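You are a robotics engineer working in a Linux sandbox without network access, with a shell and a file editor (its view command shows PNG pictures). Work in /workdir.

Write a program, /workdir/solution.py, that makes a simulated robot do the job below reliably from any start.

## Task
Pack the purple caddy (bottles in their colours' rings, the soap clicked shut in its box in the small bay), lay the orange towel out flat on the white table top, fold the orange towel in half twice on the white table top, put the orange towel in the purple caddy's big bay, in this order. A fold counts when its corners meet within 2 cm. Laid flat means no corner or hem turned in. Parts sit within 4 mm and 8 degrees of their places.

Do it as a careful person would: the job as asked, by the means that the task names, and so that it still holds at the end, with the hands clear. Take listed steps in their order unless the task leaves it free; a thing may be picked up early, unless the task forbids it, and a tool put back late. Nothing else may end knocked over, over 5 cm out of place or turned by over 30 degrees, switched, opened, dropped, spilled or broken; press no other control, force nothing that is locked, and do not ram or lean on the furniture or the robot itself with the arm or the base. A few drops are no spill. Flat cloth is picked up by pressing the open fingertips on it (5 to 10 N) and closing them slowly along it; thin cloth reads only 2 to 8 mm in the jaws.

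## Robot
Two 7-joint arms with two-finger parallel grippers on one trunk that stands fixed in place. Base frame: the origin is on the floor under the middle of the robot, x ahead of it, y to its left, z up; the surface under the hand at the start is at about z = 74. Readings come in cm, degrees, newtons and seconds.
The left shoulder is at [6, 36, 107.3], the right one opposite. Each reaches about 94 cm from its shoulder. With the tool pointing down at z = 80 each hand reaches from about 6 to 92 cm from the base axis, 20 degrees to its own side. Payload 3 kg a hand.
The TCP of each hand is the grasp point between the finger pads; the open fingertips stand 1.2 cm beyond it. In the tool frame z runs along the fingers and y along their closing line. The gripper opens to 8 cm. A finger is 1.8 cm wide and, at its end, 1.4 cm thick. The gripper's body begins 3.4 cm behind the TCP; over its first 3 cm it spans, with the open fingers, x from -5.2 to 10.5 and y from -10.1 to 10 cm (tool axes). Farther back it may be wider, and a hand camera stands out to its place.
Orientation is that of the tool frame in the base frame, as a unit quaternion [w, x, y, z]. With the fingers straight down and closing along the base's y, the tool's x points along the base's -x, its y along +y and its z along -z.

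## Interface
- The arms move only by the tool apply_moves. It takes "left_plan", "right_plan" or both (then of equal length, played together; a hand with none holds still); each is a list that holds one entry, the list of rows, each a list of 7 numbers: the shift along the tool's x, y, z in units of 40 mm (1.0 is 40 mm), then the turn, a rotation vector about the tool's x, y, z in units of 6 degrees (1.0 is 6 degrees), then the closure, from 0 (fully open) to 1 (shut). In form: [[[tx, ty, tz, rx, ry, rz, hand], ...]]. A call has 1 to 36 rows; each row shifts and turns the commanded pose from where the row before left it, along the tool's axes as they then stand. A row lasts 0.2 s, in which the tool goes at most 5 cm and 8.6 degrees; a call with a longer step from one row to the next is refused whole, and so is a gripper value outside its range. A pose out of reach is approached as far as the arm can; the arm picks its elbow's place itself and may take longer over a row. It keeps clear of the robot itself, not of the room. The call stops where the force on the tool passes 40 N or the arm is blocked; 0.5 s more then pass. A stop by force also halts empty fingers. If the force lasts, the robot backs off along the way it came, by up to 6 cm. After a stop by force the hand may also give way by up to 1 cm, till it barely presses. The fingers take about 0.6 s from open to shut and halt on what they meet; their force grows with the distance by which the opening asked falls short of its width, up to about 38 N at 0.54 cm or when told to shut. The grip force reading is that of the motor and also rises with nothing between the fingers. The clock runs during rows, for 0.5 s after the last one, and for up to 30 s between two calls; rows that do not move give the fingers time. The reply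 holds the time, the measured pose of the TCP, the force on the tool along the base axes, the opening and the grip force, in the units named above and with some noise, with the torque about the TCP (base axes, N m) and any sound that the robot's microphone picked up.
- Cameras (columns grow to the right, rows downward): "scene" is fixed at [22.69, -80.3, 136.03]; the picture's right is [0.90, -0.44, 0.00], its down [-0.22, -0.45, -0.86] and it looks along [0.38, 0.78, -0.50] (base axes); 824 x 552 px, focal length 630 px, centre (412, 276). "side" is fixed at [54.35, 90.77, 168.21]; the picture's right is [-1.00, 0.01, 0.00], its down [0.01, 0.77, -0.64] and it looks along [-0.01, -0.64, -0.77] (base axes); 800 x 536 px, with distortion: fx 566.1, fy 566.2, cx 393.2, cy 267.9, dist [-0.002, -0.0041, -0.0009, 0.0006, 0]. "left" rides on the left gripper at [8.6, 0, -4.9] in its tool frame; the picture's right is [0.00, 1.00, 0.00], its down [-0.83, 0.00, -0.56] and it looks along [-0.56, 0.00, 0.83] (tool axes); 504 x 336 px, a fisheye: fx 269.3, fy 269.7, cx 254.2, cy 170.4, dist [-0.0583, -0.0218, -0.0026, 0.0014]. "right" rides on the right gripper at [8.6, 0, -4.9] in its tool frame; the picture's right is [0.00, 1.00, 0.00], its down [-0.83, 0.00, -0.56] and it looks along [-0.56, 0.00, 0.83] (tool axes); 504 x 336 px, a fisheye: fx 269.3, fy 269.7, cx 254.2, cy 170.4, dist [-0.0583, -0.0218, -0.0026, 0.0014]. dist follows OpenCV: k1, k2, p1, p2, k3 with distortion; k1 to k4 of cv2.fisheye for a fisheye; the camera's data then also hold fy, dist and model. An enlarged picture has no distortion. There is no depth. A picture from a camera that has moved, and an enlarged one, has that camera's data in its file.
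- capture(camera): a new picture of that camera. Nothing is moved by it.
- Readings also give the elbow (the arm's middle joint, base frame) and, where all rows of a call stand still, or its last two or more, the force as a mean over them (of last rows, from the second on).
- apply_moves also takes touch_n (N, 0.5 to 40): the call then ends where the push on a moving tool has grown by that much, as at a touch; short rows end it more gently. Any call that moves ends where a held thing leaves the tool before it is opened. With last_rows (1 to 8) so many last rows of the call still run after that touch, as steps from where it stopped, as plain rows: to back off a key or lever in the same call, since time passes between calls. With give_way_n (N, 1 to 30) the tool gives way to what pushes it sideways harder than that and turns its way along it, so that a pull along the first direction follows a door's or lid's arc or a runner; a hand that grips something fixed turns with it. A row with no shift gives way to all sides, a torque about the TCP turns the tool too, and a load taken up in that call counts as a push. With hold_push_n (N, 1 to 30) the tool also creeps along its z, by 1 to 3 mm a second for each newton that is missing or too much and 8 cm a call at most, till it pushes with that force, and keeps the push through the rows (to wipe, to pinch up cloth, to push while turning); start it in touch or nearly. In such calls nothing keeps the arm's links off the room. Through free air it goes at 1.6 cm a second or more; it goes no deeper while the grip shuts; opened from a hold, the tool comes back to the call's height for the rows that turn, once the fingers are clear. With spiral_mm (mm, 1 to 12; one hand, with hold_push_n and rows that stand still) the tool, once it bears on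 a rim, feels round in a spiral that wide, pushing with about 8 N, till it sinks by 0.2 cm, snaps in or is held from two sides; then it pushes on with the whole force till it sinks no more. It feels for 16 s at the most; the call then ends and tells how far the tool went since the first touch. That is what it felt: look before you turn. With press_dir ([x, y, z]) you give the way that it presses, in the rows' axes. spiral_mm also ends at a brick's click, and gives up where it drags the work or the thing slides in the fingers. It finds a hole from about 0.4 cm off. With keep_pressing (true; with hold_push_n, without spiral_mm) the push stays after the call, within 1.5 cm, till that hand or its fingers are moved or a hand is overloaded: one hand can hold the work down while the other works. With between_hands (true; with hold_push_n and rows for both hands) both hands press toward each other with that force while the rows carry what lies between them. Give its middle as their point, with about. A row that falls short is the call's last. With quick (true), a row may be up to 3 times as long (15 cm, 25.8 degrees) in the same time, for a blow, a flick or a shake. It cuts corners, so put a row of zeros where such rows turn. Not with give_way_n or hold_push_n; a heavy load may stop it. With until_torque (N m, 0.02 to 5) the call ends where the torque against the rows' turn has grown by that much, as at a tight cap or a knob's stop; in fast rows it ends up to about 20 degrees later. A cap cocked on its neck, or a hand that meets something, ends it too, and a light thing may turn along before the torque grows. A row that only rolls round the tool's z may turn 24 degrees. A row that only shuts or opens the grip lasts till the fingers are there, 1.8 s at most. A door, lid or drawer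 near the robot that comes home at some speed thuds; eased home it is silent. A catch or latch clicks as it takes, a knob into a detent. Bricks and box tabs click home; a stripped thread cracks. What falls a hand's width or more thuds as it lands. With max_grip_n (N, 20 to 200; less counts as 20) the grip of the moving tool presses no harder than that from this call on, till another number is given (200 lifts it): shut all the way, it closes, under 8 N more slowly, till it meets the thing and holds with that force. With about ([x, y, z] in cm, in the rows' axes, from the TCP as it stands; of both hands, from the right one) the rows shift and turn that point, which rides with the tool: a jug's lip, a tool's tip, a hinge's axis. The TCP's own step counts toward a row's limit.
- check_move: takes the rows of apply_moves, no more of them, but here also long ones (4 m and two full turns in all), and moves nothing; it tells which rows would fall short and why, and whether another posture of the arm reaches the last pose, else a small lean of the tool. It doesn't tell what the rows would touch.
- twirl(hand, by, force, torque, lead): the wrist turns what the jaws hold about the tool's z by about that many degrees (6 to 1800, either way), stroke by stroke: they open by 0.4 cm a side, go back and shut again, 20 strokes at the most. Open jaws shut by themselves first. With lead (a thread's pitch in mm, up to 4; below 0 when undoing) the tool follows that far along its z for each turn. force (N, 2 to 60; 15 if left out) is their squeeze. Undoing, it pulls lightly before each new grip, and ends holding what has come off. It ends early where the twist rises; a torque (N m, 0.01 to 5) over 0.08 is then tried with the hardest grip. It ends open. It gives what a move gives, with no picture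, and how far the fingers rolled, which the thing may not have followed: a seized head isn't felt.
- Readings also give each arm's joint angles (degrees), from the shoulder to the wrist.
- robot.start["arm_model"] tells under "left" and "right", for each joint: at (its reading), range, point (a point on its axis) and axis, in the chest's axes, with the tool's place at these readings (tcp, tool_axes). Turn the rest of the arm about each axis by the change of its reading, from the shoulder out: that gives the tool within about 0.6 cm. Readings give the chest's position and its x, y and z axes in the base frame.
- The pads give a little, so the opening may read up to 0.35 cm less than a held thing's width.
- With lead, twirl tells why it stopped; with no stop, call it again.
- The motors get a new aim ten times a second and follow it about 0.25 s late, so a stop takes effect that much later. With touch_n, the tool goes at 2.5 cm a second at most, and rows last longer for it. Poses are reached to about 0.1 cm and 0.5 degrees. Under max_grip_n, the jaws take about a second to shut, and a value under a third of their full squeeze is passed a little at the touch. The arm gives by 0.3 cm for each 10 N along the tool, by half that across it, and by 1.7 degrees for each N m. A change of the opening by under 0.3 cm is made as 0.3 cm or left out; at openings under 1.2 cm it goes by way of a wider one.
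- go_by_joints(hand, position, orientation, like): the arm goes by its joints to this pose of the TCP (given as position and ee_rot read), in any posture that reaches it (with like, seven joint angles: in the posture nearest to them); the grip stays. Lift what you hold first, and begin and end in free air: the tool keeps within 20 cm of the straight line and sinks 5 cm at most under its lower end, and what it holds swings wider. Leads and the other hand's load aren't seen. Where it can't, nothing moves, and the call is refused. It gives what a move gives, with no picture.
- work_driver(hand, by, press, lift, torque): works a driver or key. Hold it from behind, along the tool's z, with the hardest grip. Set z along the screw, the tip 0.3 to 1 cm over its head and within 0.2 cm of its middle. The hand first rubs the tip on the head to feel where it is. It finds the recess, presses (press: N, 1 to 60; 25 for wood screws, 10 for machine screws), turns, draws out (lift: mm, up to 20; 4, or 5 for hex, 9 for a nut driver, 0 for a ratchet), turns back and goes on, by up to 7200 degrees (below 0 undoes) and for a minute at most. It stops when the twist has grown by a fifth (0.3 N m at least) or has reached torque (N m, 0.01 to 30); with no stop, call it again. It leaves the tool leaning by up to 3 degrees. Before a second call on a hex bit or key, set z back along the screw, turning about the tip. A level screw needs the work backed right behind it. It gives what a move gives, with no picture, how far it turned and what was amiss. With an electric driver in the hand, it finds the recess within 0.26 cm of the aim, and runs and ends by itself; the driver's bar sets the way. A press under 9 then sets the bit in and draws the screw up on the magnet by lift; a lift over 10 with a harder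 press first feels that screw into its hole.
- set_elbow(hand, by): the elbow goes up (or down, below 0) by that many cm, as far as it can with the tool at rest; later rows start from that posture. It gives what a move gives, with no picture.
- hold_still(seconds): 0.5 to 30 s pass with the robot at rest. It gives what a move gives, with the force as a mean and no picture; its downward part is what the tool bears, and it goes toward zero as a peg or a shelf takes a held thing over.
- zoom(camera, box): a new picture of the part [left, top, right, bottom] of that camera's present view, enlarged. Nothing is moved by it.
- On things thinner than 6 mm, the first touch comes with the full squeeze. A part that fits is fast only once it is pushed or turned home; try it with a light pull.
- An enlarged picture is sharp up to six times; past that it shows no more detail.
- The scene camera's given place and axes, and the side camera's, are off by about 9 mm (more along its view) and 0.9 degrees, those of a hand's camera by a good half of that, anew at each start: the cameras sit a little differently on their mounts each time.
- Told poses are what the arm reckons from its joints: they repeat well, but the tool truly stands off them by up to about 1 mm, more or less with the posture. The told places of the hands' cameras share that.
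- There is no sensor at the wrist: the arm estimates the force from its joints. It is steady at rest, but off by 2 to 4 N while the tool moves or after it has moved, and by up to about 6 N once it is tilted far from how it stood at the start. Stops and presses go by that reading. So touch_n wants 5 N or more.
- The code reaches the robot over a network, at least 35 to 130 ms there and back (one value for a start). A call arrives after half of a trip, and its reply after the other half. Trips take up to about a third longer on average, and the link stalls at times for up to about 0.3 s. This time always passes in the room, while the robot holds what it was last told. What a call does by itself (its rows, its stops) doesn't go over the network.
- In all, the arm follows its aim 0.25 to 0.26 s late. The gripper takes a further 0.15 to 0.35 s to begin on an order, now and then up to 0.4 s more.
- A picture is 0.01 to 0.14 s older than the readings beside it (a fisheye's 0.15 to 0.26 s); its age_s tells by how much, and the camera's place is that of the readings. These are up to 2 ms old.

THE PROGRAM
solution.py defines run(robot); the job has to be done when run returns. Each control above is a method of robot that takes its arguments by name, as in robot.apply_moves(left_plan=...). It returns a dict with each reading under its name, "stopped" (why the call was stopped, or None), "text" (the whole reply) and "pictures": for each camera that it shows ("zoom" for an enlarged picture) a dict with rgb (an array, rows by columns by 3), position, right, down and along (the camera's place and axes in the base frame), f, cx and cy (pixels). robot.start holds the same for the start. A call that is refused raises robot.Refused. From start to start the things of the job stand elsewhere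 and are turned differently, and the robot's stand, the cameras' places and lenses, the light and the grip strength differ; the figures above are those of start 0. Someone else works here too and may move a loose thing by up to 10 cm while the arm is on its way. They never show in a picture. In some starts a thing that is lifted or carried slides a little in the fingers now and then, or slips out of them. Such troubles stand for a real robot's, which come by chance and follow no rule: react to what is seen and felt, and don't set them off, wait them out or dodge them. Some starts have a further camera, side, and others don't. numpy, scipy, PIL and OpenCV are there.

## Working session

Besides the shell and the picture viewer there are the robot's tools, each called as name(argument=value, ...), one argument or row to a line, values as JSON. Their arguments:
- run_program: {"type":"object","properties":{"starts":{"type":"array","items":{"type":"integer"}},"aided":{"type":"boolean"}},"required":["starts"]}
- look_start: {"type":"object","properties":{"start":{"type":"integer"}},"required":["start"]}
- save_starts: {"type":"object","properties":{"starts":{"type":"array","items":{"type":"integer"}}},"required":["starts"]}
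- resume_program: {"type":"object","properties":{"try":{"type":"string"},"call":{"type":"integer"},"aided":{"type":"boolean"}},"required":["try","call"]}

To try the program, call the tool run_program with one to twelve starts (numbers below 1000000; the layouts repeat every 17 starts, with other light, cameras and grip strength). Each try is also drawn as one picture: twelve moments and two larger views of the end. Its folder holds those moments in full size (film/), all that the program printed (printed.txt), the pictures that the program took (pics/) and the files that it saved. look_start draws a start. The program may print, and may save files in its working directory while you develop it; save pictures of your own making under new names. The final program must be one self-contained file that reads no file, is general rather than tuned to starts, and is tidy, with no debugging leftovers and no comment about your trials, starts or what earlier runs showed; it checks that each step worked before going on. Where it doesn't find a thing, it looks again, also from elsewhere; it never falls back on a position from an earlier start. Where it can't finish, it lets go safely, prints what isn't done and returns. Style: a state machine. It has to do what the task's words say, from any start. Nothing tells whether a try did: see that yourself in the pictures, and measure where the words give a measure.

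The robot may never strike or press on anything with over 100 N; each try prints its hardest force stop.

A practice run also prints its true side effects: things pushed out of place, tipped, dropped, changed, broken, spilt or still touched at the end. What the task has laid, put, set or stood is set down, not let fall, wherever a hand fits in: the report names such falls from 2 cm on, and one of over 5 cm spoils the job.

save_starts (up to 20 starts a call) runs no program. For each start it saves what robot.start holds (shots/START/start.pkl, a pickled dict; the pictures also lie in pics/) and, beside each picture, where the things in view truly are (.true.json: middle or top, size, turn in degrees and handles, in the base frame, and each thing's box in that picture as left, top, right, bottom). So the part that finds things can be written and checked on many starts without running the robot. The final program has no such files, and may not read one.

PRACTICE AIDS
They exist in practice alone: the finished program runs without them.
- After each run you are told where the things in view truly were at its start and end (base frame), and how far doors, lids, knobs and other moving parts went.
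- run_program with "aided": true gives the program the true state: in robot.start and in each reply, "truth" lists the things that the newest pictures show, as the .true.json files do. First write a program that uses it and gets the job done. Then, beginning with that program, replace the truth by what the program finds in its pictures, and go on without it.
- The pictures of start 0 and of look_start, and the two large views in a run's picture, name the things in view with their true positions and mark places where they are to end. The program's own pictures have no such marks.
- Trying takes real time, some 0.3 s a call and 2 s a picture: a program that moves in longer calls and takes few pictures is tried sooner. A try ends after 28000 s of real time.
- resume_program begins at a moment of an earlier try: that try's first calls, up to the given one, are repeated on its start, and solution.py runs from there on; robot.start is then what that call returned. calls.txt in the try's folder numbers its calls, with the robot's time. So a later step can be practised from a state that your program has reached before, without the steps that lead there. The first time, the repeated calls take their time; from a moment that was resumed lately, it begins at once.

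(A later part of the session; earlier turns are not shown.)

```bash
cd /workdir; wc -l dev/*.py; cat build.sh; cat dev/towel.py
```

```text
    53 dev/base0.py
   128 dev/cloth.py
   280 dev/core.py
    47 dev/dbg.py
   173 dev/hands.py
   170 dev/job.py
   180 dev/packing.py
   146 dev/plan.py
   175 dev/survey.py
   274 dev/things.py
   427 dev/towel.py
   148 dev/view.py
   111 dev/view_old.py
   131 dev/world.py
   100 dev/x_cloth.py
    25 dev/x_fold.py
    31 dev/x_fold_hem.py
    25 dev/x_fold_mid.py
    30 dev/x_lay.py
    60 dev/x_pack.py
    46 dev/x_run.py
    29 dev/x_run2.py
    28 dev/x_setup.py
  2817 total
#!/bin/bash
# usage: build.sh part...   (development build with logging)
cd /workdir; f=""; for p in "$@"; do f="$f dev/$p.py"; done
cat $f > solution.py && python3 -m py_compile solution.py && wc -l solution.py


# ----------------------------------------------------------- handling cloth

PINCH_OPENING = 6.5
TOUCH_Z = CLOTH_Z + TIP       # the TCP's height with the fingertips on one layer
HOVER_Z = 89.0


class Fingers:
    """Looking at the towel, pinching it and letting go of it."""

    def __init__(self, rig, world, hands):
        self.rig, self.world, self.hands = rig, world, hands
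        self.holding = []             # the hands that hold the towel, the older grip first

    @property
    def site(self):
        """Where the middle of the spread towel's near hem is to lie."""
        world = self.world
        return np.array([max(world.low[0] + 4.0, 41.0), (world.caddy.points[:, 1].max() + world.high[1]) / 2 + 1.0])

    def lookout(self, hand, place=None):
        """A pose from which the hand's camera has this place, or its side of the site, right under it."""
        place = self.site + [TOWEL_WIDTH / 2, 18.0 * SIDE[hand]] if place is None else place
        pose = Pose(at(place, 118.0), 0.0, np.array([-17.0, 0.0]))
        return pose.moved(unit(at(SHOULDER[hand] - pose.p, 0.0)) * max(3.0 - reach_margin(hand, pose), 0.0))

    def aside(self, hand):
        """Where a hand waits while the other one works."""
        return Pose(np.array([32.0, SIDE[hand] * max(SIDE[hand] * self.site[1] + 34.0, 42.0), 108.0]), -45.0 * SIDE[hand])

    def travel(self, goals):
        """Brings the hands to these poses together."""
        rig, hands = self.rig, self.hands
        for hand in goals:
            if hands.parked(hand):
                rig.go({hand: GATE[hand]})
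        rig.go({hand: hands.route(hand, goal) for hand, goal in goals.items()})
        for hand in goals:
            rig.untwist(hand, 15.0)

    def look(self, hand, z=CLOTH_Z):
        cloth = Cloth(self.rig.look(hand), self.world.low, self.world.high, z)
        show(self.rig, [cloth], 'over' if self.rig.aim[hand].p[2] > 110 else 'close')  # DBG
        return cloth

    def glance(self):
        """The towel as the fixed camera shows it, which is good for its stripes but not for its place."""
        cloth = Cloth(View(self.rig.robot.capture(camera="scene")["pictures"]["scene"]), self.world.low, self.world.high)
        show(self.rig, [cloth], 'close'); log('   glance', cloth.share, cloth.slant())  # DBG
        return cloth

    def overview(self, z=CLOTH_Z):
        """The towel from above: from over the site, or else from over the caddy."""
        for goals in ({hand: self.lookout(hand) for hand in HANDS}, {"right": self.lookout("right", self.world.caddy.p)}):
            self.travel(goals)
            cloths = [cloth for cloth in (self.look(hand, z) for hand in goals) if cloth.share > 0.0]
            if any(cloth.whole for cloth in cloths):
                break
        if not cloths:
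            raise Setback("the towel is not to be seen")
        return max(cloths, key=lambda cloth: (cloth.whole, -norm(cloth.chart.view.p[:2] - cloth.border.mean(axis=0))))

    def pose_at(self, hand, xy, yaw, opening=PINCH_OPENING):
        """The pose for a pinch there, leaned about the closing line where the reach needs it; None if there is none."""
        obstacles = self.world.obstacles()
        for angle in (0.0, 10.0, -10.0, 20.0, -20.0, 30.0, -30.0):
            pose = unwound(hand, Pose(at(xy, TOUCH_Z), yaw, angle * direction(yaw)))
            if (min(reach_margin(hand, pose), reach_margin(hand, pose.at_height(FREE_Z))) > 0.7
                    and obstacles.clearance(hand_points(pose, opening)) > 0.3):
                return pose
        return None

    def feel_down(self, hand, force, sink=0.0):
        """Lowers the fingertips on to the cloth, but never quite on to the bare table."""
        rig = self.rig
        floor = rig.aim[hand].raised(TABLE_Z + 0.2 - hand_points(rig.pose(hand), rig.opening[hand])[:, 2].min())
        rig.move({hand: floor}, 0.35, touch_n=force)
        if sink:
            rig.move({hand: floor.at_height(max(rig.aim[hand].p[2] - sink, floor.p[2]))})

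    def press(self, poses, opening, sink):
        rig = self.rig
        rig.opening.update({hand: opening for hand in poses})
        rig.go({hand: pose.raised(4.0) for hand, pose in poses.items()})
        for hand in poses:
            self.feel_down(hand, 7.0, sink)
        st(rig, 'pressed', poses)  # DBG

    def pinch(self, poses, opening=PINCH_OPENING, sink=0.25):
        """Presses the open fingertips on the cloth and shuts them slowly along it."""
        self.press(poses, opening, sink)
        self.holding += list(poses)
        for rows in (6, 2):
            self.rig.grip({hand: 0.0 for hand in poses}, rows)
        st(self.rig, 'pinched', poses)  # DBG
        self.check_hold()

    def check_hold(self, least=0.12):
        for hand in self.holding:
            if self.rig.width(hand) < least:
                raise Setback(f"the {hand} hand has no hold of the towel")

    def carry(self, stations, step=3.0):
        """Leads the hands with the towel through these stations, each a pose for every hand that moves."""
        self.rig.go({hand: [station[hand] for station in stations] for hand in stations[0]}, step)
        self.check_hold()

    def open(self, hands, opening=PINCH_OPENING, rows=4):
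        self.rig.grip({hand: opening for hand in hands}, rows)
        self.rig.grip({hand: opening for hand in hands})
        self.holding = [hand for hand in self.holding if hand not in hands]

    def lift_off(self, hands):
        rig = self.rig
        rig.go({hand: rig.aim[hand].at_height(max(rig.aim[hand].p[2], FREE_Z)) for hand in hands}, 2.0)
        rig.opening.update({hand: FULL_OPENING for hand in hands})

    def release(self, hands):
        """Sets the fingertips down, opens them along the cloth and draws them up."""
        for hand in hands:
            self.feel_down(hand, 6.0)
        st(self.rig, 'set down', hands)  # DBG
        self.open(hands)
        self.lift_off(hands)

    def set_down(self):
        """Lets go of the towel on the site, clear of the caddy and of the table's edges."""
        rig, hands = self.rig, list(self.holding)
        places = {hand: rig.aim[hand].p[:2].clip(self.site + [3.0, -18.0], self.site + [25.0, 18.0]) for hand in hands}
        rig.go({hand: [leaned_out(hand, at(xy, z), rig.aim[hand].yaw) for z in (max(rig.aim[hand].p[2], 86.0), 86.0)]
                for hand, xy in places.items()}, 2.0)
        self.release(hands)

    def forget_lost(self):
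        """Opens and lifts the hands that have no hold."""
        rig = self.rig
        for hand in HANDS:
            if hand not in self.holding or rig.width(hand) < 0.12:
                self.holding = [other for other in self.holding if other != hand]
                self.open([hand], FULL_OPENING, 1) if rig.aim[hand].p[2] > 78.0 else self.open([hand])
                self.lift_off([hand])


PINCH_DEPTH = 4.0             # how far in from a tip the fingers take it
HEM_GAPS = (33.0, 41.0)       # so far apart are hands that hold the ends of a long hem
DIAGONAL_GAP = 45.5           # and from this far they hold opposite corners
HEM_DROP, DIAGONAL_DROP = 25.0, 21.5             # how far the towel hangs down from these lines
TWO_HAND_HANG, ONE_HAND_HANG = 110.0, 126.0      # heights at which it hangs free
TRAIL = ((0.0, ONE_HAND_HANG), (18.0, 116.0), (44.0, 89.0))       # way and height of the hand that draws it


class Spreading:
    """Lays the towel out. What hangs lowest is a corner, and trails flat when it is drawn over the table.
    So the hands take turns till they hold opposite corners, and from there get to the ends of a long hem."""

    def __init__(self, rig, world, fingers):
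        self.rig, self.world, self.fingers = rig, world, fingers
        self.way = None               # with a long hem in the hands: toward which side it is laid
        self.clean = {}               # hand: whether it holds one layer of a flat corner
        self.bunch = None             # where a grip was given up that was far from any corner

    def pose_for(self, hand, tip, turns=(0.0,)):
        poses = (self.fingers.pose_at(hand, tip.p + PINCH_DEPTH * tip.inward, heading(tip.inward) + spin) for spin in turns)
        return next((pose for pose in poses if pose is not None), None)

    def sight(self, hand, tip):
        """The tip as the hand sees it from close by."""
        near = [other for other in self.fingers.look(hand).tips() if norm(other.p - tip.p) < 4.5]
        if not near:
            raise Setback("the towel is not where it was")
        return near[0]

    def take(self, tips, turns=(0.0,)):
        """Looks at each tip from close by and pinches it."""
        self.fingers.travel({hand: self.pose_for(hand, tip, turns).at_height(FREE_Z) for hand, tip in tips.items()})
        seen = {hand: self.sight(hand, tip) for hand, tip in tips.items()}
        self.fingers.pinch({hand: self.pose_for(hand, seen[hand], turns) or self.pose_for(hand, tip, turns)
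                            for hand, tip in tips.items()})
        self.clean.update({hand: tip.flat and self.rig.width(hand) < 0.65 for hand, tip in seen.items()})
        log('   grips', self.clean, [tip.fill for tip in seen.values()])  # DBG

    def free_hem(self, cloth):
        """The ends of a long hem that lies straight and open, for the left and the right hand; None if there is none."""
        corners = [tip for tip in cloth.tips() if tip.flat]
        hems = []
        for left, right in ((a, b) for a in corners for b in corners if a.p[1] - b.p[1] > 15.0):
            along, length = unit(right.p - left.p), norm(right.p - left.p)
            square = all(0.4 < cosine < 0.92 for cosine in (left.inward @ along, -right.inward @ along))
            bow = max(cloth.gap(left.p + s * length * along) for s in np.linspace(0.1, 0.9, 9))
            if 39.0 < length < 48.0 and square and bow < 4.0 and self.pose_for("left", left) and self.pose_for("right", right):
                hems.append((bow - length, {"left": left, "right": right}))
        return min(hems, key=lambda hem: hem[0])[1] if hems else None

    def begin(self, cloth):
        """Takes a long hem if the towel lies nearly open, or else the tip that is most like a corner, or else its middle."""
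        fingers, hem = self.fingers, self.free_hem(cloth) if cloth.share > 0.7 else None
        middle = cloth.border.mean(axis=0)
        shunned, self.bunch, self.way = middle if self.bunch is None else self.bunch, None, None
        log('   tips', [(tip.p, tip.fill) for tip in cloth.tips()], 'hem', hem and [t.p for t in hem.values()])  # DBG
        if hem is not None:
            self.take(hem)
            self.way = -np.sign(hem["left"].inward[0] + hem["right"].inward[0])
            return

        def doubt(option):
            hand, tip = option
            strain = abs(norm(tip.p - SHOULDER[hand][:2]) - 55.0)
            return tip.fill + 0.2 * (tip.fill < 0.19) - 0.01 * min(norm(tip.p - shunned), 15.0) + 0.001 * strain
        turns = (0.0, 180.0)
        options = [(hand, tip) for tip in cloth.tips() for hand in HANDS if self.pose_for(hand, tip, turns)]
        if options:
            hand, tip = min(options, key=doubt)
            fingers.travel({OTHER[hand]: fingers.aside(OTHER[hand])})
            return self.take({hand: tip}, turns)
        for xy in sorted(cloth.chart.xy[cloth.mask][::97], key=lambda xy: norm(xy - middle)):
            for hand, yaw in ((hand, yaw) for hand in HANDS for yaw in (90.0, -90.0, 0.0)):
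                pose = fingers.pose_at(hand, xy, yaw)
                if pose is not None:
                    self.clean[hand] = False
                    fingers.travel({OTHER[hand]: fingers.aside(OTHER[hand])})
                    fingers.travel({hand: pose.at_height(FREE_Z)})
                    return fingers.pinch({hand: pose})
        raise Setback("the towel can't be reached")

    def trail(self):
        """Lets the towel hang from one hand, draws it over the table and takes the trailing corner with the other.
        A towel that trails too short for two hands is let go of, to be taken by that corner."""
        rig, fingers = self.rig, self.fingers
        holder, self.way = fingers.holding[0], None
        free, side = OTHER[holder], SIDE[holder]
        start, way = fingers.site + [0.0, -7.0 - 9.0 * side], unit([26.0, 36.0 * side])
        fingers.travel({free: fingers.aside(free)})
        path = [leaned_out(holder, at(start + far * way, z), heading(-way)) for far, z in TRAIL]
        fingers.carry([{holder: rig.aim[holder].at_height(max(rig.aim[holder].p[2], 104.0))}, {holder: path[0]}])
        rig.untwist(holder, 15.0)
        rig.wait(1.0)
        fingers.carry([{holder: pose} for pose in path[1:]], 2.0)
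        fingers.travel({free: Pose(at(start - 2.0 * way, 100.0), heading(way))})
        tips = sorted(fingers.look(free).tips(), key=lambda tip: tip.p @ way + 20.0 * tip.fill)
        spans = [(path[-1].p[:2] - tip.p) @ way for tip in tips]
        log('   trailing', [(tip.p, tip.fill) for tip in tips], spans)  # DBG
        for tip, span in zip(tips, spans):
            if span > max(24.0, spans[0] - 5.0) and self.pose_for(free, tip):
                return self.take({free: tip})
        fingers.travel({free: fingers.aside(free)})
        fingers.set_down()
        self.bunch = rig.aim[holder].p[:2]

    def abreast(self, x, z, gap):
        """Both hands over the site, facing each other."""
        y = self.fingers.site[1]
        return {hand: leaned_out(hand, [x, y + SIDE[hand] * gap / 2, z], -90.0 * SIDE[hand], 1.0) for hand in HANDS}

    def gap(self):
        return norm(self.rig.aim["left"].p - self.rig.aim["right"].p)

    def stretch(self, way):
        """Lifts the towel to where its laying begins and draws it taut; returns how far the hands are apart then."""
        rig, fingers = self.rig, self.fingers
        x = fingers.site[0] + TOWEL_WIDTH / 2 - way * 16.0
        lifted = {hand: rig.aim[hand].raised(8.0).moved(1.5 * unit(rig.aim[OTHER[hand]].p - rig.aim[hand].p)) for hand in HANDS}
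        fingers.carry([lifted, self.abreast(x, TWO_HAND_HANG, np.clip(self.gap() - 5.0, 20.0, 32.0))])
        for hand in HANDS:
            rig.untwist(hand, 12.0)
        rig.move(self.abreast(x, TWO_HAND_HANG, DIAGONAL_GAP + 1.5), 0.5, touch_n=6.0)
        st(rig, f'stretched {self.gap():.1f}')  # DBG
        fingers.check_hold()
        return self.gap()

    def lay(self, way, drop):
        """Draws the hanging towel on to the site, away from the robot or toward it, on a slope that keeps its corners out."""
        middle, gap = self.fingers.site[0] + TOWEL_WIDTH / 2, min(self.gap() - 1.0, 44.0)
        stations = [self.abreast(middle + way * far, TABLE_Z + height, gap)
                    for far, height in ((-17.0, drop + 8.0), (-19.0, drop + 3.0), (-5.0, drop - 6.0), (10.5, 3.1))]
        self.fingers.carry(stations[:2], 2.0)
        self.rig.wait(1.5)
        self.fingers.carry(stations[2:], 2.0)
        st(self.rig, 'laid')  # DBG

    def change_corner(self):
        """From opposite corners the towel is laid as two flaps, one on the other. The better grip stays. The flap with
        its long hem in that grip has to be on top, which its stripes tell; the other hand goes to that flap's corner."""
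        rig, fingers = self.rig, self.fingers
        free, keeper = sorted(fingers.holding, key=self.clean.get)
        way = 1.0
        self.lay(way, DIAGONAL_DROP)
        if fingers.glance().slant() * SIDE[keeper] > 0.0:
            way = -1.0
            self.lay(way, DIAGONAL_DROP)
        fingers.release([free])
        fingers.travel({free: fingers.lookout(free)})
        cloth, kept = fingers.look(free), rig.aim[keeper].p[:2]
        log('   flaps', keeper, way, cloth.slant(), [(tip.p, tip.fill, norm(tip.p - kept)) for tip in cloth.tips()])  # DBG
        tips = [tip for tip in cloth.tips() if way * (kept - tip.p)[0] > 10.0 and 31.0 < norm(tip.p - kept) < 46.0
                and tip.fill < 0.37 and self.pose_for(free, tip)]
        if tips and cloth.slant() * SIDE[keeper] * way < 0.0:
            self.take({free: tips[0]})
            self.way = -way

    def step(self):
        """The next move with the towel in the hands."""
        fingers = self.fingers
        if len(fingers.holding) == 1:
            return self.trail()
        gap = self.stretch(self.way or 1.0)
        if self.way is not None and HEM_GAPS[0] < gap < HEM_GAPS[1]:
            self.lay(self.way, HEM_DROP)
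            fingers.release(HANDS)
        elif self.way is None and gap >= DIAGONAL_GAP:
            self.change_corner()
        else:
            fingers.open(fingers.holding[:1], FULL_OPENING, 1)

    def draw_hem(self, corners, way, x):
        """Presses a fingertip on each end of the far or the near hem and draws it taut, to lie along this x."""
        rig, fingers, inset = self.rig, self.fingers, 2.5
        goals = self.abreast(x - way * inset, TOUCH_Z, TOWEL_LENGTH - 2.0 * inset)
        guesses = {hand: Tip(corner, unit([-way, -SIDE[hand]]), 0.25) for hand, corner in corners.items()}

        def over(hand, tip):
            pose = leaned_out(hand, at(tip.p + inset * np.sqrt(2.0) * tip.inward, TOUCH_Z), goals[hand].yaw, 1.0)
            return replace(pose, lean=max(pose.lean, goals[hand].lean, key=norm))
        fingers.travel({hand: over(hand, tip).at_height(HOVER_Z) for hand, tip in guesses.items()})
        fingers.press({hand: over(hand, self.sight(hand, tip)) for hand, tip in guesses.items()}, 0.0, 0.1)
        rig.move({hand: replace(rig.aim[hand], p=at(goals[hand].p, rig.aim[hand].p[2])) for hand in HANDS}, 0.7)
        st(rig, 'drawn')  # DBG
        fingers.lift_off(HANDS)

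    def smooth(self, sheet):
        """Draws the waves out of the open towel, by its far hem and then by its near hem, and leaves it on the site."""
        site, corners = self.fingers.site[0], {hand: sheet.near(hand) for hand in HANDS}
        near = max(site + 1.5, max(corner[0] for corner in corners.values())) + 1.0
        if near < site + 6.0:
            self.draw_hem({hand: sheet.far(hand) for hand in HANDS}, 1.0, near + TOWEL_WIDTH)
            corners = {hand: np.array([near, corner[1]]) for hand, corner in corners.items()}
        self.draw_hem(corners, -1.0, site)


HEM_GRIP = 2.5                                 # how far in from a hem it is pinched for a fold
FLAP = HEM_GRIP + PINCH_OPENING / 2            # it comes to lie this far beyond the fingers
PINCH_DRAG = 2.7                               # the pinch draws the whole towel this far along
INNER_GAIN = 1.0                               # the second fold pushes the inner layer out by twice this


class Folding:
    """Folds the flat towel, far hem on to near hem and then left end on to right end, and puts it in the caddy."""

    def __init__(self, rig, world, fingers):
        self.rig, self.world, self.fingers = rig, world, fingers

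    def sight(self, hand, guess, outwards, z):
        """The corner near this place as the hand sees it from close by."""
        corner = self.fingers.look(hand, z).corner(guess, np.array(outwards))
        log('   corner', hand, guess, corner)  # DBG
        true_corners(self.rig, '')  # DBG
        if corner is None or norm(corner - guess) > 3.0:
            raise Setback("the towel is not where it was")
        return corner

    def fold(self, way, corners, inset, shift, layers, height):
        """Turns a hem over along `way`. For each hand, `corners` gives the corner that it takes, the one that this
        is to meet and the side that they are on; `inset` is how far from that side it pinches."""
        rig, fingers = self.rig, self.fingers
        z, scoop = CLOTH_Z + 0.35 * (layers - 1), 3.0 * (layers - 1) * way

        def grip(hand, corner):
            side = corners[hand][2]
            pose = fingers.pose_at(hand, corner + HEM_GRIP * way - inset * side, heading(-side))
            if pose is None:
                raise Setback("the towel's hem is out of reach")
            return replace(pose, lean=pose.lean + scoop)

        def arc(shares, meets):
            ends = {hand: at(meets[hand] - FLAP * way - inset * side + shift, z + 2.0 * (z - TABLE_Z) + 1.6)
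                    for hand, (_, _, side) in corners.items()}
            return [{hand: start.moved((ends[hand] - start.p) * (1.0 - np.cos(np.pi * s)) / 2 + UP * height * np.sin(np.pi * s))
                     for hand, start in starts.items()} for s in shares]
        fingers.travel({hand: grip(hand, corner).at_height(HOVER_Z) for hand, (corner, _, _) in corners.items()})
        poses = {hand: grip(hand, self.sight(hand, corner, (-way, side), z)) for hand, (corner, _, side) in corners.items()}
        fingers.pinch(poses, sink=0.6)
        fingers.check_hold(0.1 + 0.27 * layers)
        starts = {hand: replace(rig.aim[hand], lean=poses[hand].lean - scoop) for hand in corners}
        meets = {hand: meet - PINCH_DRAG * way for hand, (_, meet, _) in corners.items()}
        fingers.carry(arc(np.linspace(0.1, 0.5, 5), meets), 2.0)
        meets = {hand: self.sight(hand, meets[hand], (way, side), z) for hand, (_, _, side) in corners.items()}
        stations = arc(np.linspace(0.6, 1.0, 5), meets)
        fingers.carry(stations, 2.0)
        for hand, pose in stations[-1].items():
            rig.settle(hand, pose)
        st(rig, 'turned over', corners)  # DBG
        fingers.open(corners, 2.8, 1)
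        rig.go({hand: [rig.aim[hand].moved(at(far * way, rise)) for far, rise in ((3.0, 1.0), (7.0, 3.0))] for hand in corners}, 1.0)
        fingers.lift_off(corners)

    def first(self, sheet):
        corners = {hand: (sheet.far(hand), sheet.near(hand), SIDE[hand] * sheet.left) for hand in HANDS}
        self.fold(-sheet.ahead, corners, 3.0, -INNER_GAIN * sheet.left, 1, 6.0)

    def second(self, sheet):
        self.fingers.travel({"right": self.fingers.aside("right")})
        corners = {"left": (sheet.near("left"), sheet.near("right"), -sheet.ahead)}
        self.fold(-sheet.left, corners, TOWEL_WIDTH / 4, INNER_GAIN * sheet.left, 2, 12.0)

    def stow(self, sheet):
        """Pinches the folded towel across its middle and lays it lengthways in the big bay, its open corners first."""
        rig, fingers, caddy = self.rig, self.fingers, self.world.caddy
        hand, bay, yaw = "right", caddy.place(BIG_BAY)[:2], wrap(caddy.yaw, 180.0)
        pose = fingers.pose_at(hand, sheet.centre, heading(sheet.left), FULL_OPENING)
        if pose is None:
            raise Setback("the folded towel is out of reach")
        fingers.travel({"left": fingers.aside("left")})
        fingers.travel({hand: pose.at_height(FREE_Z)})
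        if fingers.look(hand, CLOTH_Z + 1.0).gap(sheet.near("right")) > 2.5:
            raise Setback("the towel is not where it was")
        fingers.pinch({hand: pose}, FULL_OPENING)
        path = [leaned_out(hand, at(bay + along * direction(yaw) + across * direction(yaw + 90.0), TABLE_Z + z), yaw, 1.0)
                for along, across, z in ((-1.5, 17.0, 18.0), (-1.5, 5.5, 18.0), (-1.5, 5.5, 11.0), (-1.0, 4.0, 9.0),
                                         (0.0, 1.5, 6.5), (1.0, 0.0, 3.5))]
        fingers.carry([{hand: station} for station in [rig.aim[hand].at_height(87.0)] + path[:2]], 1.5)
        st(rig, 'over the bay', [hand])  # DBG
        fingers.carry([{hand: station} for station in path[2:-1]], 1.0)
        rig.move({hand: path[-1]}, 0.4, touch_n=6.0)
        st(rig, 'in the bay', [hand])  # DBG
        fingers.open([hand], FULL_OPENING, 3)
        fingers.lift_off([hand])
```

```bash
cd /workdir; cat dev/job.py; cat dev/cloth.py
```

```text
# -------------------------------------------------------- the state machine

class State(Enum):
    """Each state has its method in Job, which does the step, checks it and returns the next state."""
    LOOK_ROUND = auto()
    PACK_BOTTLE = auto()
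    PACK_SOAP = auto()
    PUT_LID_ON = auto()
    CLICK_LID = auto()
    PACK_BOX = auto()
    CHECK_CADDY = auto()
    REVIEW_TABLE = auto()
    JUDGE_TOWEL = auto()
    SPREAD = auto()
    SMOOTH = auto()
    FOLD = auto()
    STOW = auto()
    CHECK_BAY = auto()
    REGAIN_TOWEL = auto()
    GIVE_UP = auto()
    FINISH = auto()


MOST_SETBACKS, MOST_STEPS = 20, 140
MOST_SETBACKS, MOST_STEPS = 8, 40  # DBG
BOX_TOLERANCES = (0.28, 0.35, 0.45)          # for the first setting down of the soap box, the second, and later ones


class Job:
    def __init__(self, robot):
        self.rig, self.world = Rig(robot), World()
        self.hands = Hands(self.rig, self.world)
        self.survey = Survey(self.rig, self.world, self.hands)
        self.packing = Packing(self.rig, self.world, self.hands)
        self.fingers = Fingers(self.rig, self.world, self.hands)
        self.spreading = Spreading(self.rig, self.world, self.fingers)
        self.folding = Folding(self.rig, self.world, self.fingers)
        self.surveyed = self.clicked = self.packed = self.stowed = False
        self.box_tries = self.smoothings = self.folds = 0
        self.cloth = None

    def run(self):
        state, setbacks = State.LOOK_ROUND, 0
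        for _ in range(MOST_STEPS):
            log('STATE', state.name, self.rig.state['time_s'])  # DBG
            try:
                state = getattr(self, state.name.lower())()
            except (Setback, self.rig.robot.Refused) as setback:
                print(f"{state.name}: {setback}")
                st(self.rig, 'SETBACK ' + str(setback))  # DBG
                setbacks += 1
                state = self.after_setback(state)
            if state is State.FINISH or setbacks > MOST_SETBACKS:
                break
        self.finish()

    def after_setback(self, state):
        if not self.surveyed:
            return State.LOOK_ROUND
        if not self.packed:
            return State.REVIEW_TABLE
        self.resume_spreading = state is State.SPREAD
        return State.REGAIN_TOWEL

    def look_round(self):
        self.survey.first_look()
        self.surveyed = True
        return self.next_to_pack()

    def next_to_pack(self):
        loose = self.world.loose
        steps = ((State.PACK_BOTTLE, any(bottle.name in loose for bottle in BOTTLES)), (State.PACK_SOAP, SOAP.name in loose),
                 (State.PUT_LID_ON, LID.name in loose), (State.CLICK_LID, not self.clicked), (State.PACK_BOX, BOX.name in loose))
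        return next((state for state, due in steps if due), State.CHECK_CADDY)

    def pack_bottle(self):
        self.packing.bottle(next(bottle for bottle in BOTTLES if bottle.name in self.world.loose))
        return self.next_to_pack()

    def pack_soap(self):
        self.packing.soap()
        return self.next_to_pack()

    def put_lid_on(self):
        self.packing.lid()
        return self.next_to_pack()

    def click_lid(self):
        self.packing.click()
        self.clicked = True
        return self.next_to_pack()

    def pack_box(self):
        self.packing.box()
        self.box_tries += 1
        return State.CHECK_CADDY

    def check_caddy(self):
        tolerance = BOX_TOLERANCES[min(self.box_tries, len(BOX_TOLERANCES)) - 1]
        if not self.packing.check(self.survey.inspect_caddy(), tolerance):
            return State.PACK_BOX
        self.packed, self.world.towel = True, []
        log('PACKED')  # DBG
        _pickle.dump((self.rig.mounts, self.world.low, self.world.high, self.world.caddy.p, self.world.caddy.yaw, self.world.rings), open('world.pkl', 'wb'))  # DBG
        return State.JUDGE_TOWEL

    def review_table(self):
        for hand in HANDS:
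            self.hands.let_go(hand)
        self.survey.review()
        return self.next_to_pack()

    def judge_towel(self):
        """Looks at how the towel lies, which is the check of the step before, and goes on from there."""
        cloth = self.cloth = self.fingers.overview(CLOTH_Z + 0.5 * self.folds)
        if self.folds == 2 and cloth.lies_as(TOWEL_WIDTH / 2, TOWEL_LENGTH / 2, [3.0, 3.0], [3.0, 3.0], 3.0):
            return State.STOW
        if self.folds == 1 and cloth.lies_as(TOWEL_WIDTH / 2, TOWEL_LENGTH, [3.0, 3.0], [3.0, 3.0], 3.0):
            return State.FOLD
        self.folds = 0
        if cloth.share > 0.95 and cloth.lies_as(TOWEL_WIDTH, TOWEL_LENGTH, [1.2, 1.2], [2.0, 2.0], 1.3) and self.smoothings:
            return State.FOLD
        if cloth.share > 0.75 and cloth.lies_as(TOWEL_WIDTH, TOWEL_LENGTH, [8.0, 8.0], [3.0, 3.0], 3.0) and self.smoothings < 3:
            return State.SMOOTH
        self.smoothings = 0
        return State.SPREAD

    def spread(self):
        if self.fingers.holding:
            self.spreading.step()
        else:
            self.spreading.begin(self.cloth)
        return State.SPREAD if self.fingers.holding else State.JUDGE_TOWEL

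    def smooth(self):
        self.smoothings += 1
        self.spreading.smooth(self.cloth.sheet())
        return State.JUDGE_TOWEL

    def fold(self):
        (self.folding.second if self.folds else self.folding.first)(self.cloth.sheet())
        self.folds += 1
        return State.JUDGE_TOWEL

    def stow(self):
        self.folding.stow(self.cloth.sheet())
        return State.CHECK_BAY

    def check_bay(self):
        bay = self.world.caddy.place(BIG_BAY)
        self.fingers.travel({"right": self.fingers.lookout("right", bay)})
        cloth = self.fingers.look("right", CLOTH_Z + 1.5)
        self.stowed = True
        return State.FINISH

    def regain_towel(self):
        fingers = self.fingers
        fingers.forget_lost()
        if fingers.holding and not self.resume_spreading:
            fingers.release(list(fingers.holding))
        return State.SPREAD if fingers.holding else State.JUDGE_TOWEL

    def finish(self):
        print("done" if self.stowed else "not done")


def run(robot):
    Job(robot).run()


# ------------------------------------------------------------ seeing cloth

TOWEL_LENGTH, TOWEL_WIDTH = 45.7, 27.7
CLOTH_Z = TABLE_Z + 0.4


@dataclass(frozen=True, eq=False)
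class Tip:
    """A point of the towel's outline. `fill` is the cloth's share of a circle round it: a quarter at a flat corner."""
    p: np.ndarray
    inward: np.ndarray
    fill: float

    @property
    def flat(self):
        return 0.21 < self.fill < 0.34


@dataclass(frozen=True, eq=False)
class Sheet:
    """Cloth that lies as a rectangle, or nearly. Its corners go round from near right by far right to near left."""
    corners: np.ndarray

    @property
    def centre(self):
        return self.corners.mean(axis=0)

    @property
    def ahead(self):
        return unit(self.corners[1] + self.corners[2] - 2.0 * self.centre)

    @property
    def left(self):
        return direction(heading(self.ahead) + 90.0)

    @property
    def sides(self):
        """The lengths of the right, far, left and near side."""
        return np.linalg.norm(np.roll(self.corners, -1, axis=0) - self.corners, axis=1)

    def near(self, hand):
        return self.corners[3 if hand == "left" else 0]

    def far(self, hand):
        return self.corners[2 if hand == "left" else 1]


class Cloth:
    """The towel as one view shows it from above, taken to lie at height z."""

    def __init__(self, view, low, high, z=CLOTH_Z):
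        self.chart = chart = Chart(view, low - 3.0, high + 3.0, 0.2, UP * z)
        parts = chart.parts(chart.mask("orange", 0.3), 5.0, 15.0) + [np.zeros_like(chart.seen)]
        on_table = ((chart.xy > low + 0.5) & (chart.xy < high - 0.5)).all(axis=2)
        self.orange = parts[0]
        both = self.orange | self.cream(on_table & chart.seen)
        self.mask = ndimage.binary_fill_holes(~chart.grown(~chart.grown(both, 0.7), 0.7))
        self.border = chart.border(self.mask) if self.mask.any() else np.zeros((0, 2))
        self.share = self.mask.sum() * chart.cell ** 2 / (TOWEL_LENGTH * TOWEL_WIDTH)
        self.whole = not (chart.grown(self.mask, 1.0) & ~chart.seen).any()

    def cream(self, table):
        """The stripes beside the orange: they are a little warmer in colour than the table near them."""
        chart, orange = self.chart, self.orange
        red, _, blue = cv2.split(cv2.GaussianBlur(chart.rgb, (0, 0), 0.2 / chart.cell))
        warmth = (red - blue) / (red + blue + 1.0)
        beside = chart.grown(orange, 2.5)
        bare = (table & ~beside & (chart.saturation < 0.18)).astype(np.float32)
        total, weight = (cv2.GaussianBlur(image, (0, 0), 2.0 / chart.cell) for image in (warmth * bare, bare))
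        cream = table & beside & ~orange & (warmth - total / (weight + 1e-4) > 0.033)
        return chart.grown(~chart.grown(~cream, 0.45), 0.45)

    def slant(self):
        """How the stripes on top run: near 1 from near right to far left, near -1 from near left to far right."""
        inner = ~self.chart.grown(~self.mask, 1.2)
        dx, dy = (change[inner] for change in np.gradient(cv2.GaussianBlur(self.orange.astype(np.float32), (0, 0), 2.0)))
        return float(-2.0 * (dx @ dy) / (dx @ dx + dy @ dy + 1e-6))

    def tips(self):
        """The points that stick out, the sharpest first."""
        chart, found = self.chart, []
        disc = chart.disc(4.0).astype(np.float32)
        fills = cv2.filter2D((self.mask | ~chart.seen).astype(np.float32), -1, disc / disc.sum())[chart.cells(self.border)]
        inside = chart.xy[self.mask]
        for k in np.argsort(fills):
            p = self.border[k]
            if fills[k] < 0.41 and all(norm(p - tip.p) > 5.0 for tip in found):
                near = inside[np.linalg.norm(inside - p, axis=1) < 5.0]
                found.append(Tip(p, unit(near.mean(axis=0) - p), float(fills[k])))
        return found

    def corner(self, guess, outwards, reach=7.0):
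        """Where the two hems meet that face these ways near the guess; None if they don't both show."""
        points = self.border[~self.chart.grown(~self.chart.seen, 0.6)[self.chart.cells(self.border)]]
        offsets = (points - guess) @ np.transpose(outwards)
        hems = [offsets[(offsets[:, 1 - k] > -reach) & (offsets[:, 1 - k] < -1.5) & (offsets[:, k] > offsets[:, 1 - k])
                        & (offsets[:, k] < reach), k] for k in (0, 1)]
        if min(len(hem) for hem in hems) < 8:
            return None
        return guess + np.array([np.median(hem) + self.chart.cell / 2 for hem in hems]) @ outwards

    def sheet(self):
        """The four-cornered shape round the towel."""
        *_, angle = cv2.minAreaRect(self.border.astype(np.float32))
        axes = np.array([direction(wrap(angle, 90.0) + quarter) for quarter in (0.0, 90.0)])
        corners = []
        for signs in ((-1, -1), (1, -1), (1, 1), (-1, 1)):
            outwards = axes * np.array(signs)[:, None]
            corner = self.border[np.argmax(self.border @ outwards.sum(axis=0))]
            for _ in range(2):
                found = self.corner(corner, outwards)
                corner = corner if found is None else found
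            corners.append(corner)
        return Sheet(np.array(corners))

    def gap(self, point):
        """How far this point is from the towel's outline."""
        return float(np.linalg.norm(self.border - point, axis=1).min(initial=np.inf))

    def lies_as(self, width, length, short, over, blunt):
        """Whether the towel fills a rectangle of this size: its sides no more than so much short or over,
        and no corner more than so much blunt."""
        sheet = self.sheet()
        excess = sheet.sides - [width, length, width, length]
        return (self.whole and (excess > -np.array(short * 2)).all() and (excess < over * 2).all()
                and max(self.gap(corner) for corner in sheet.corners) < blunt)
```

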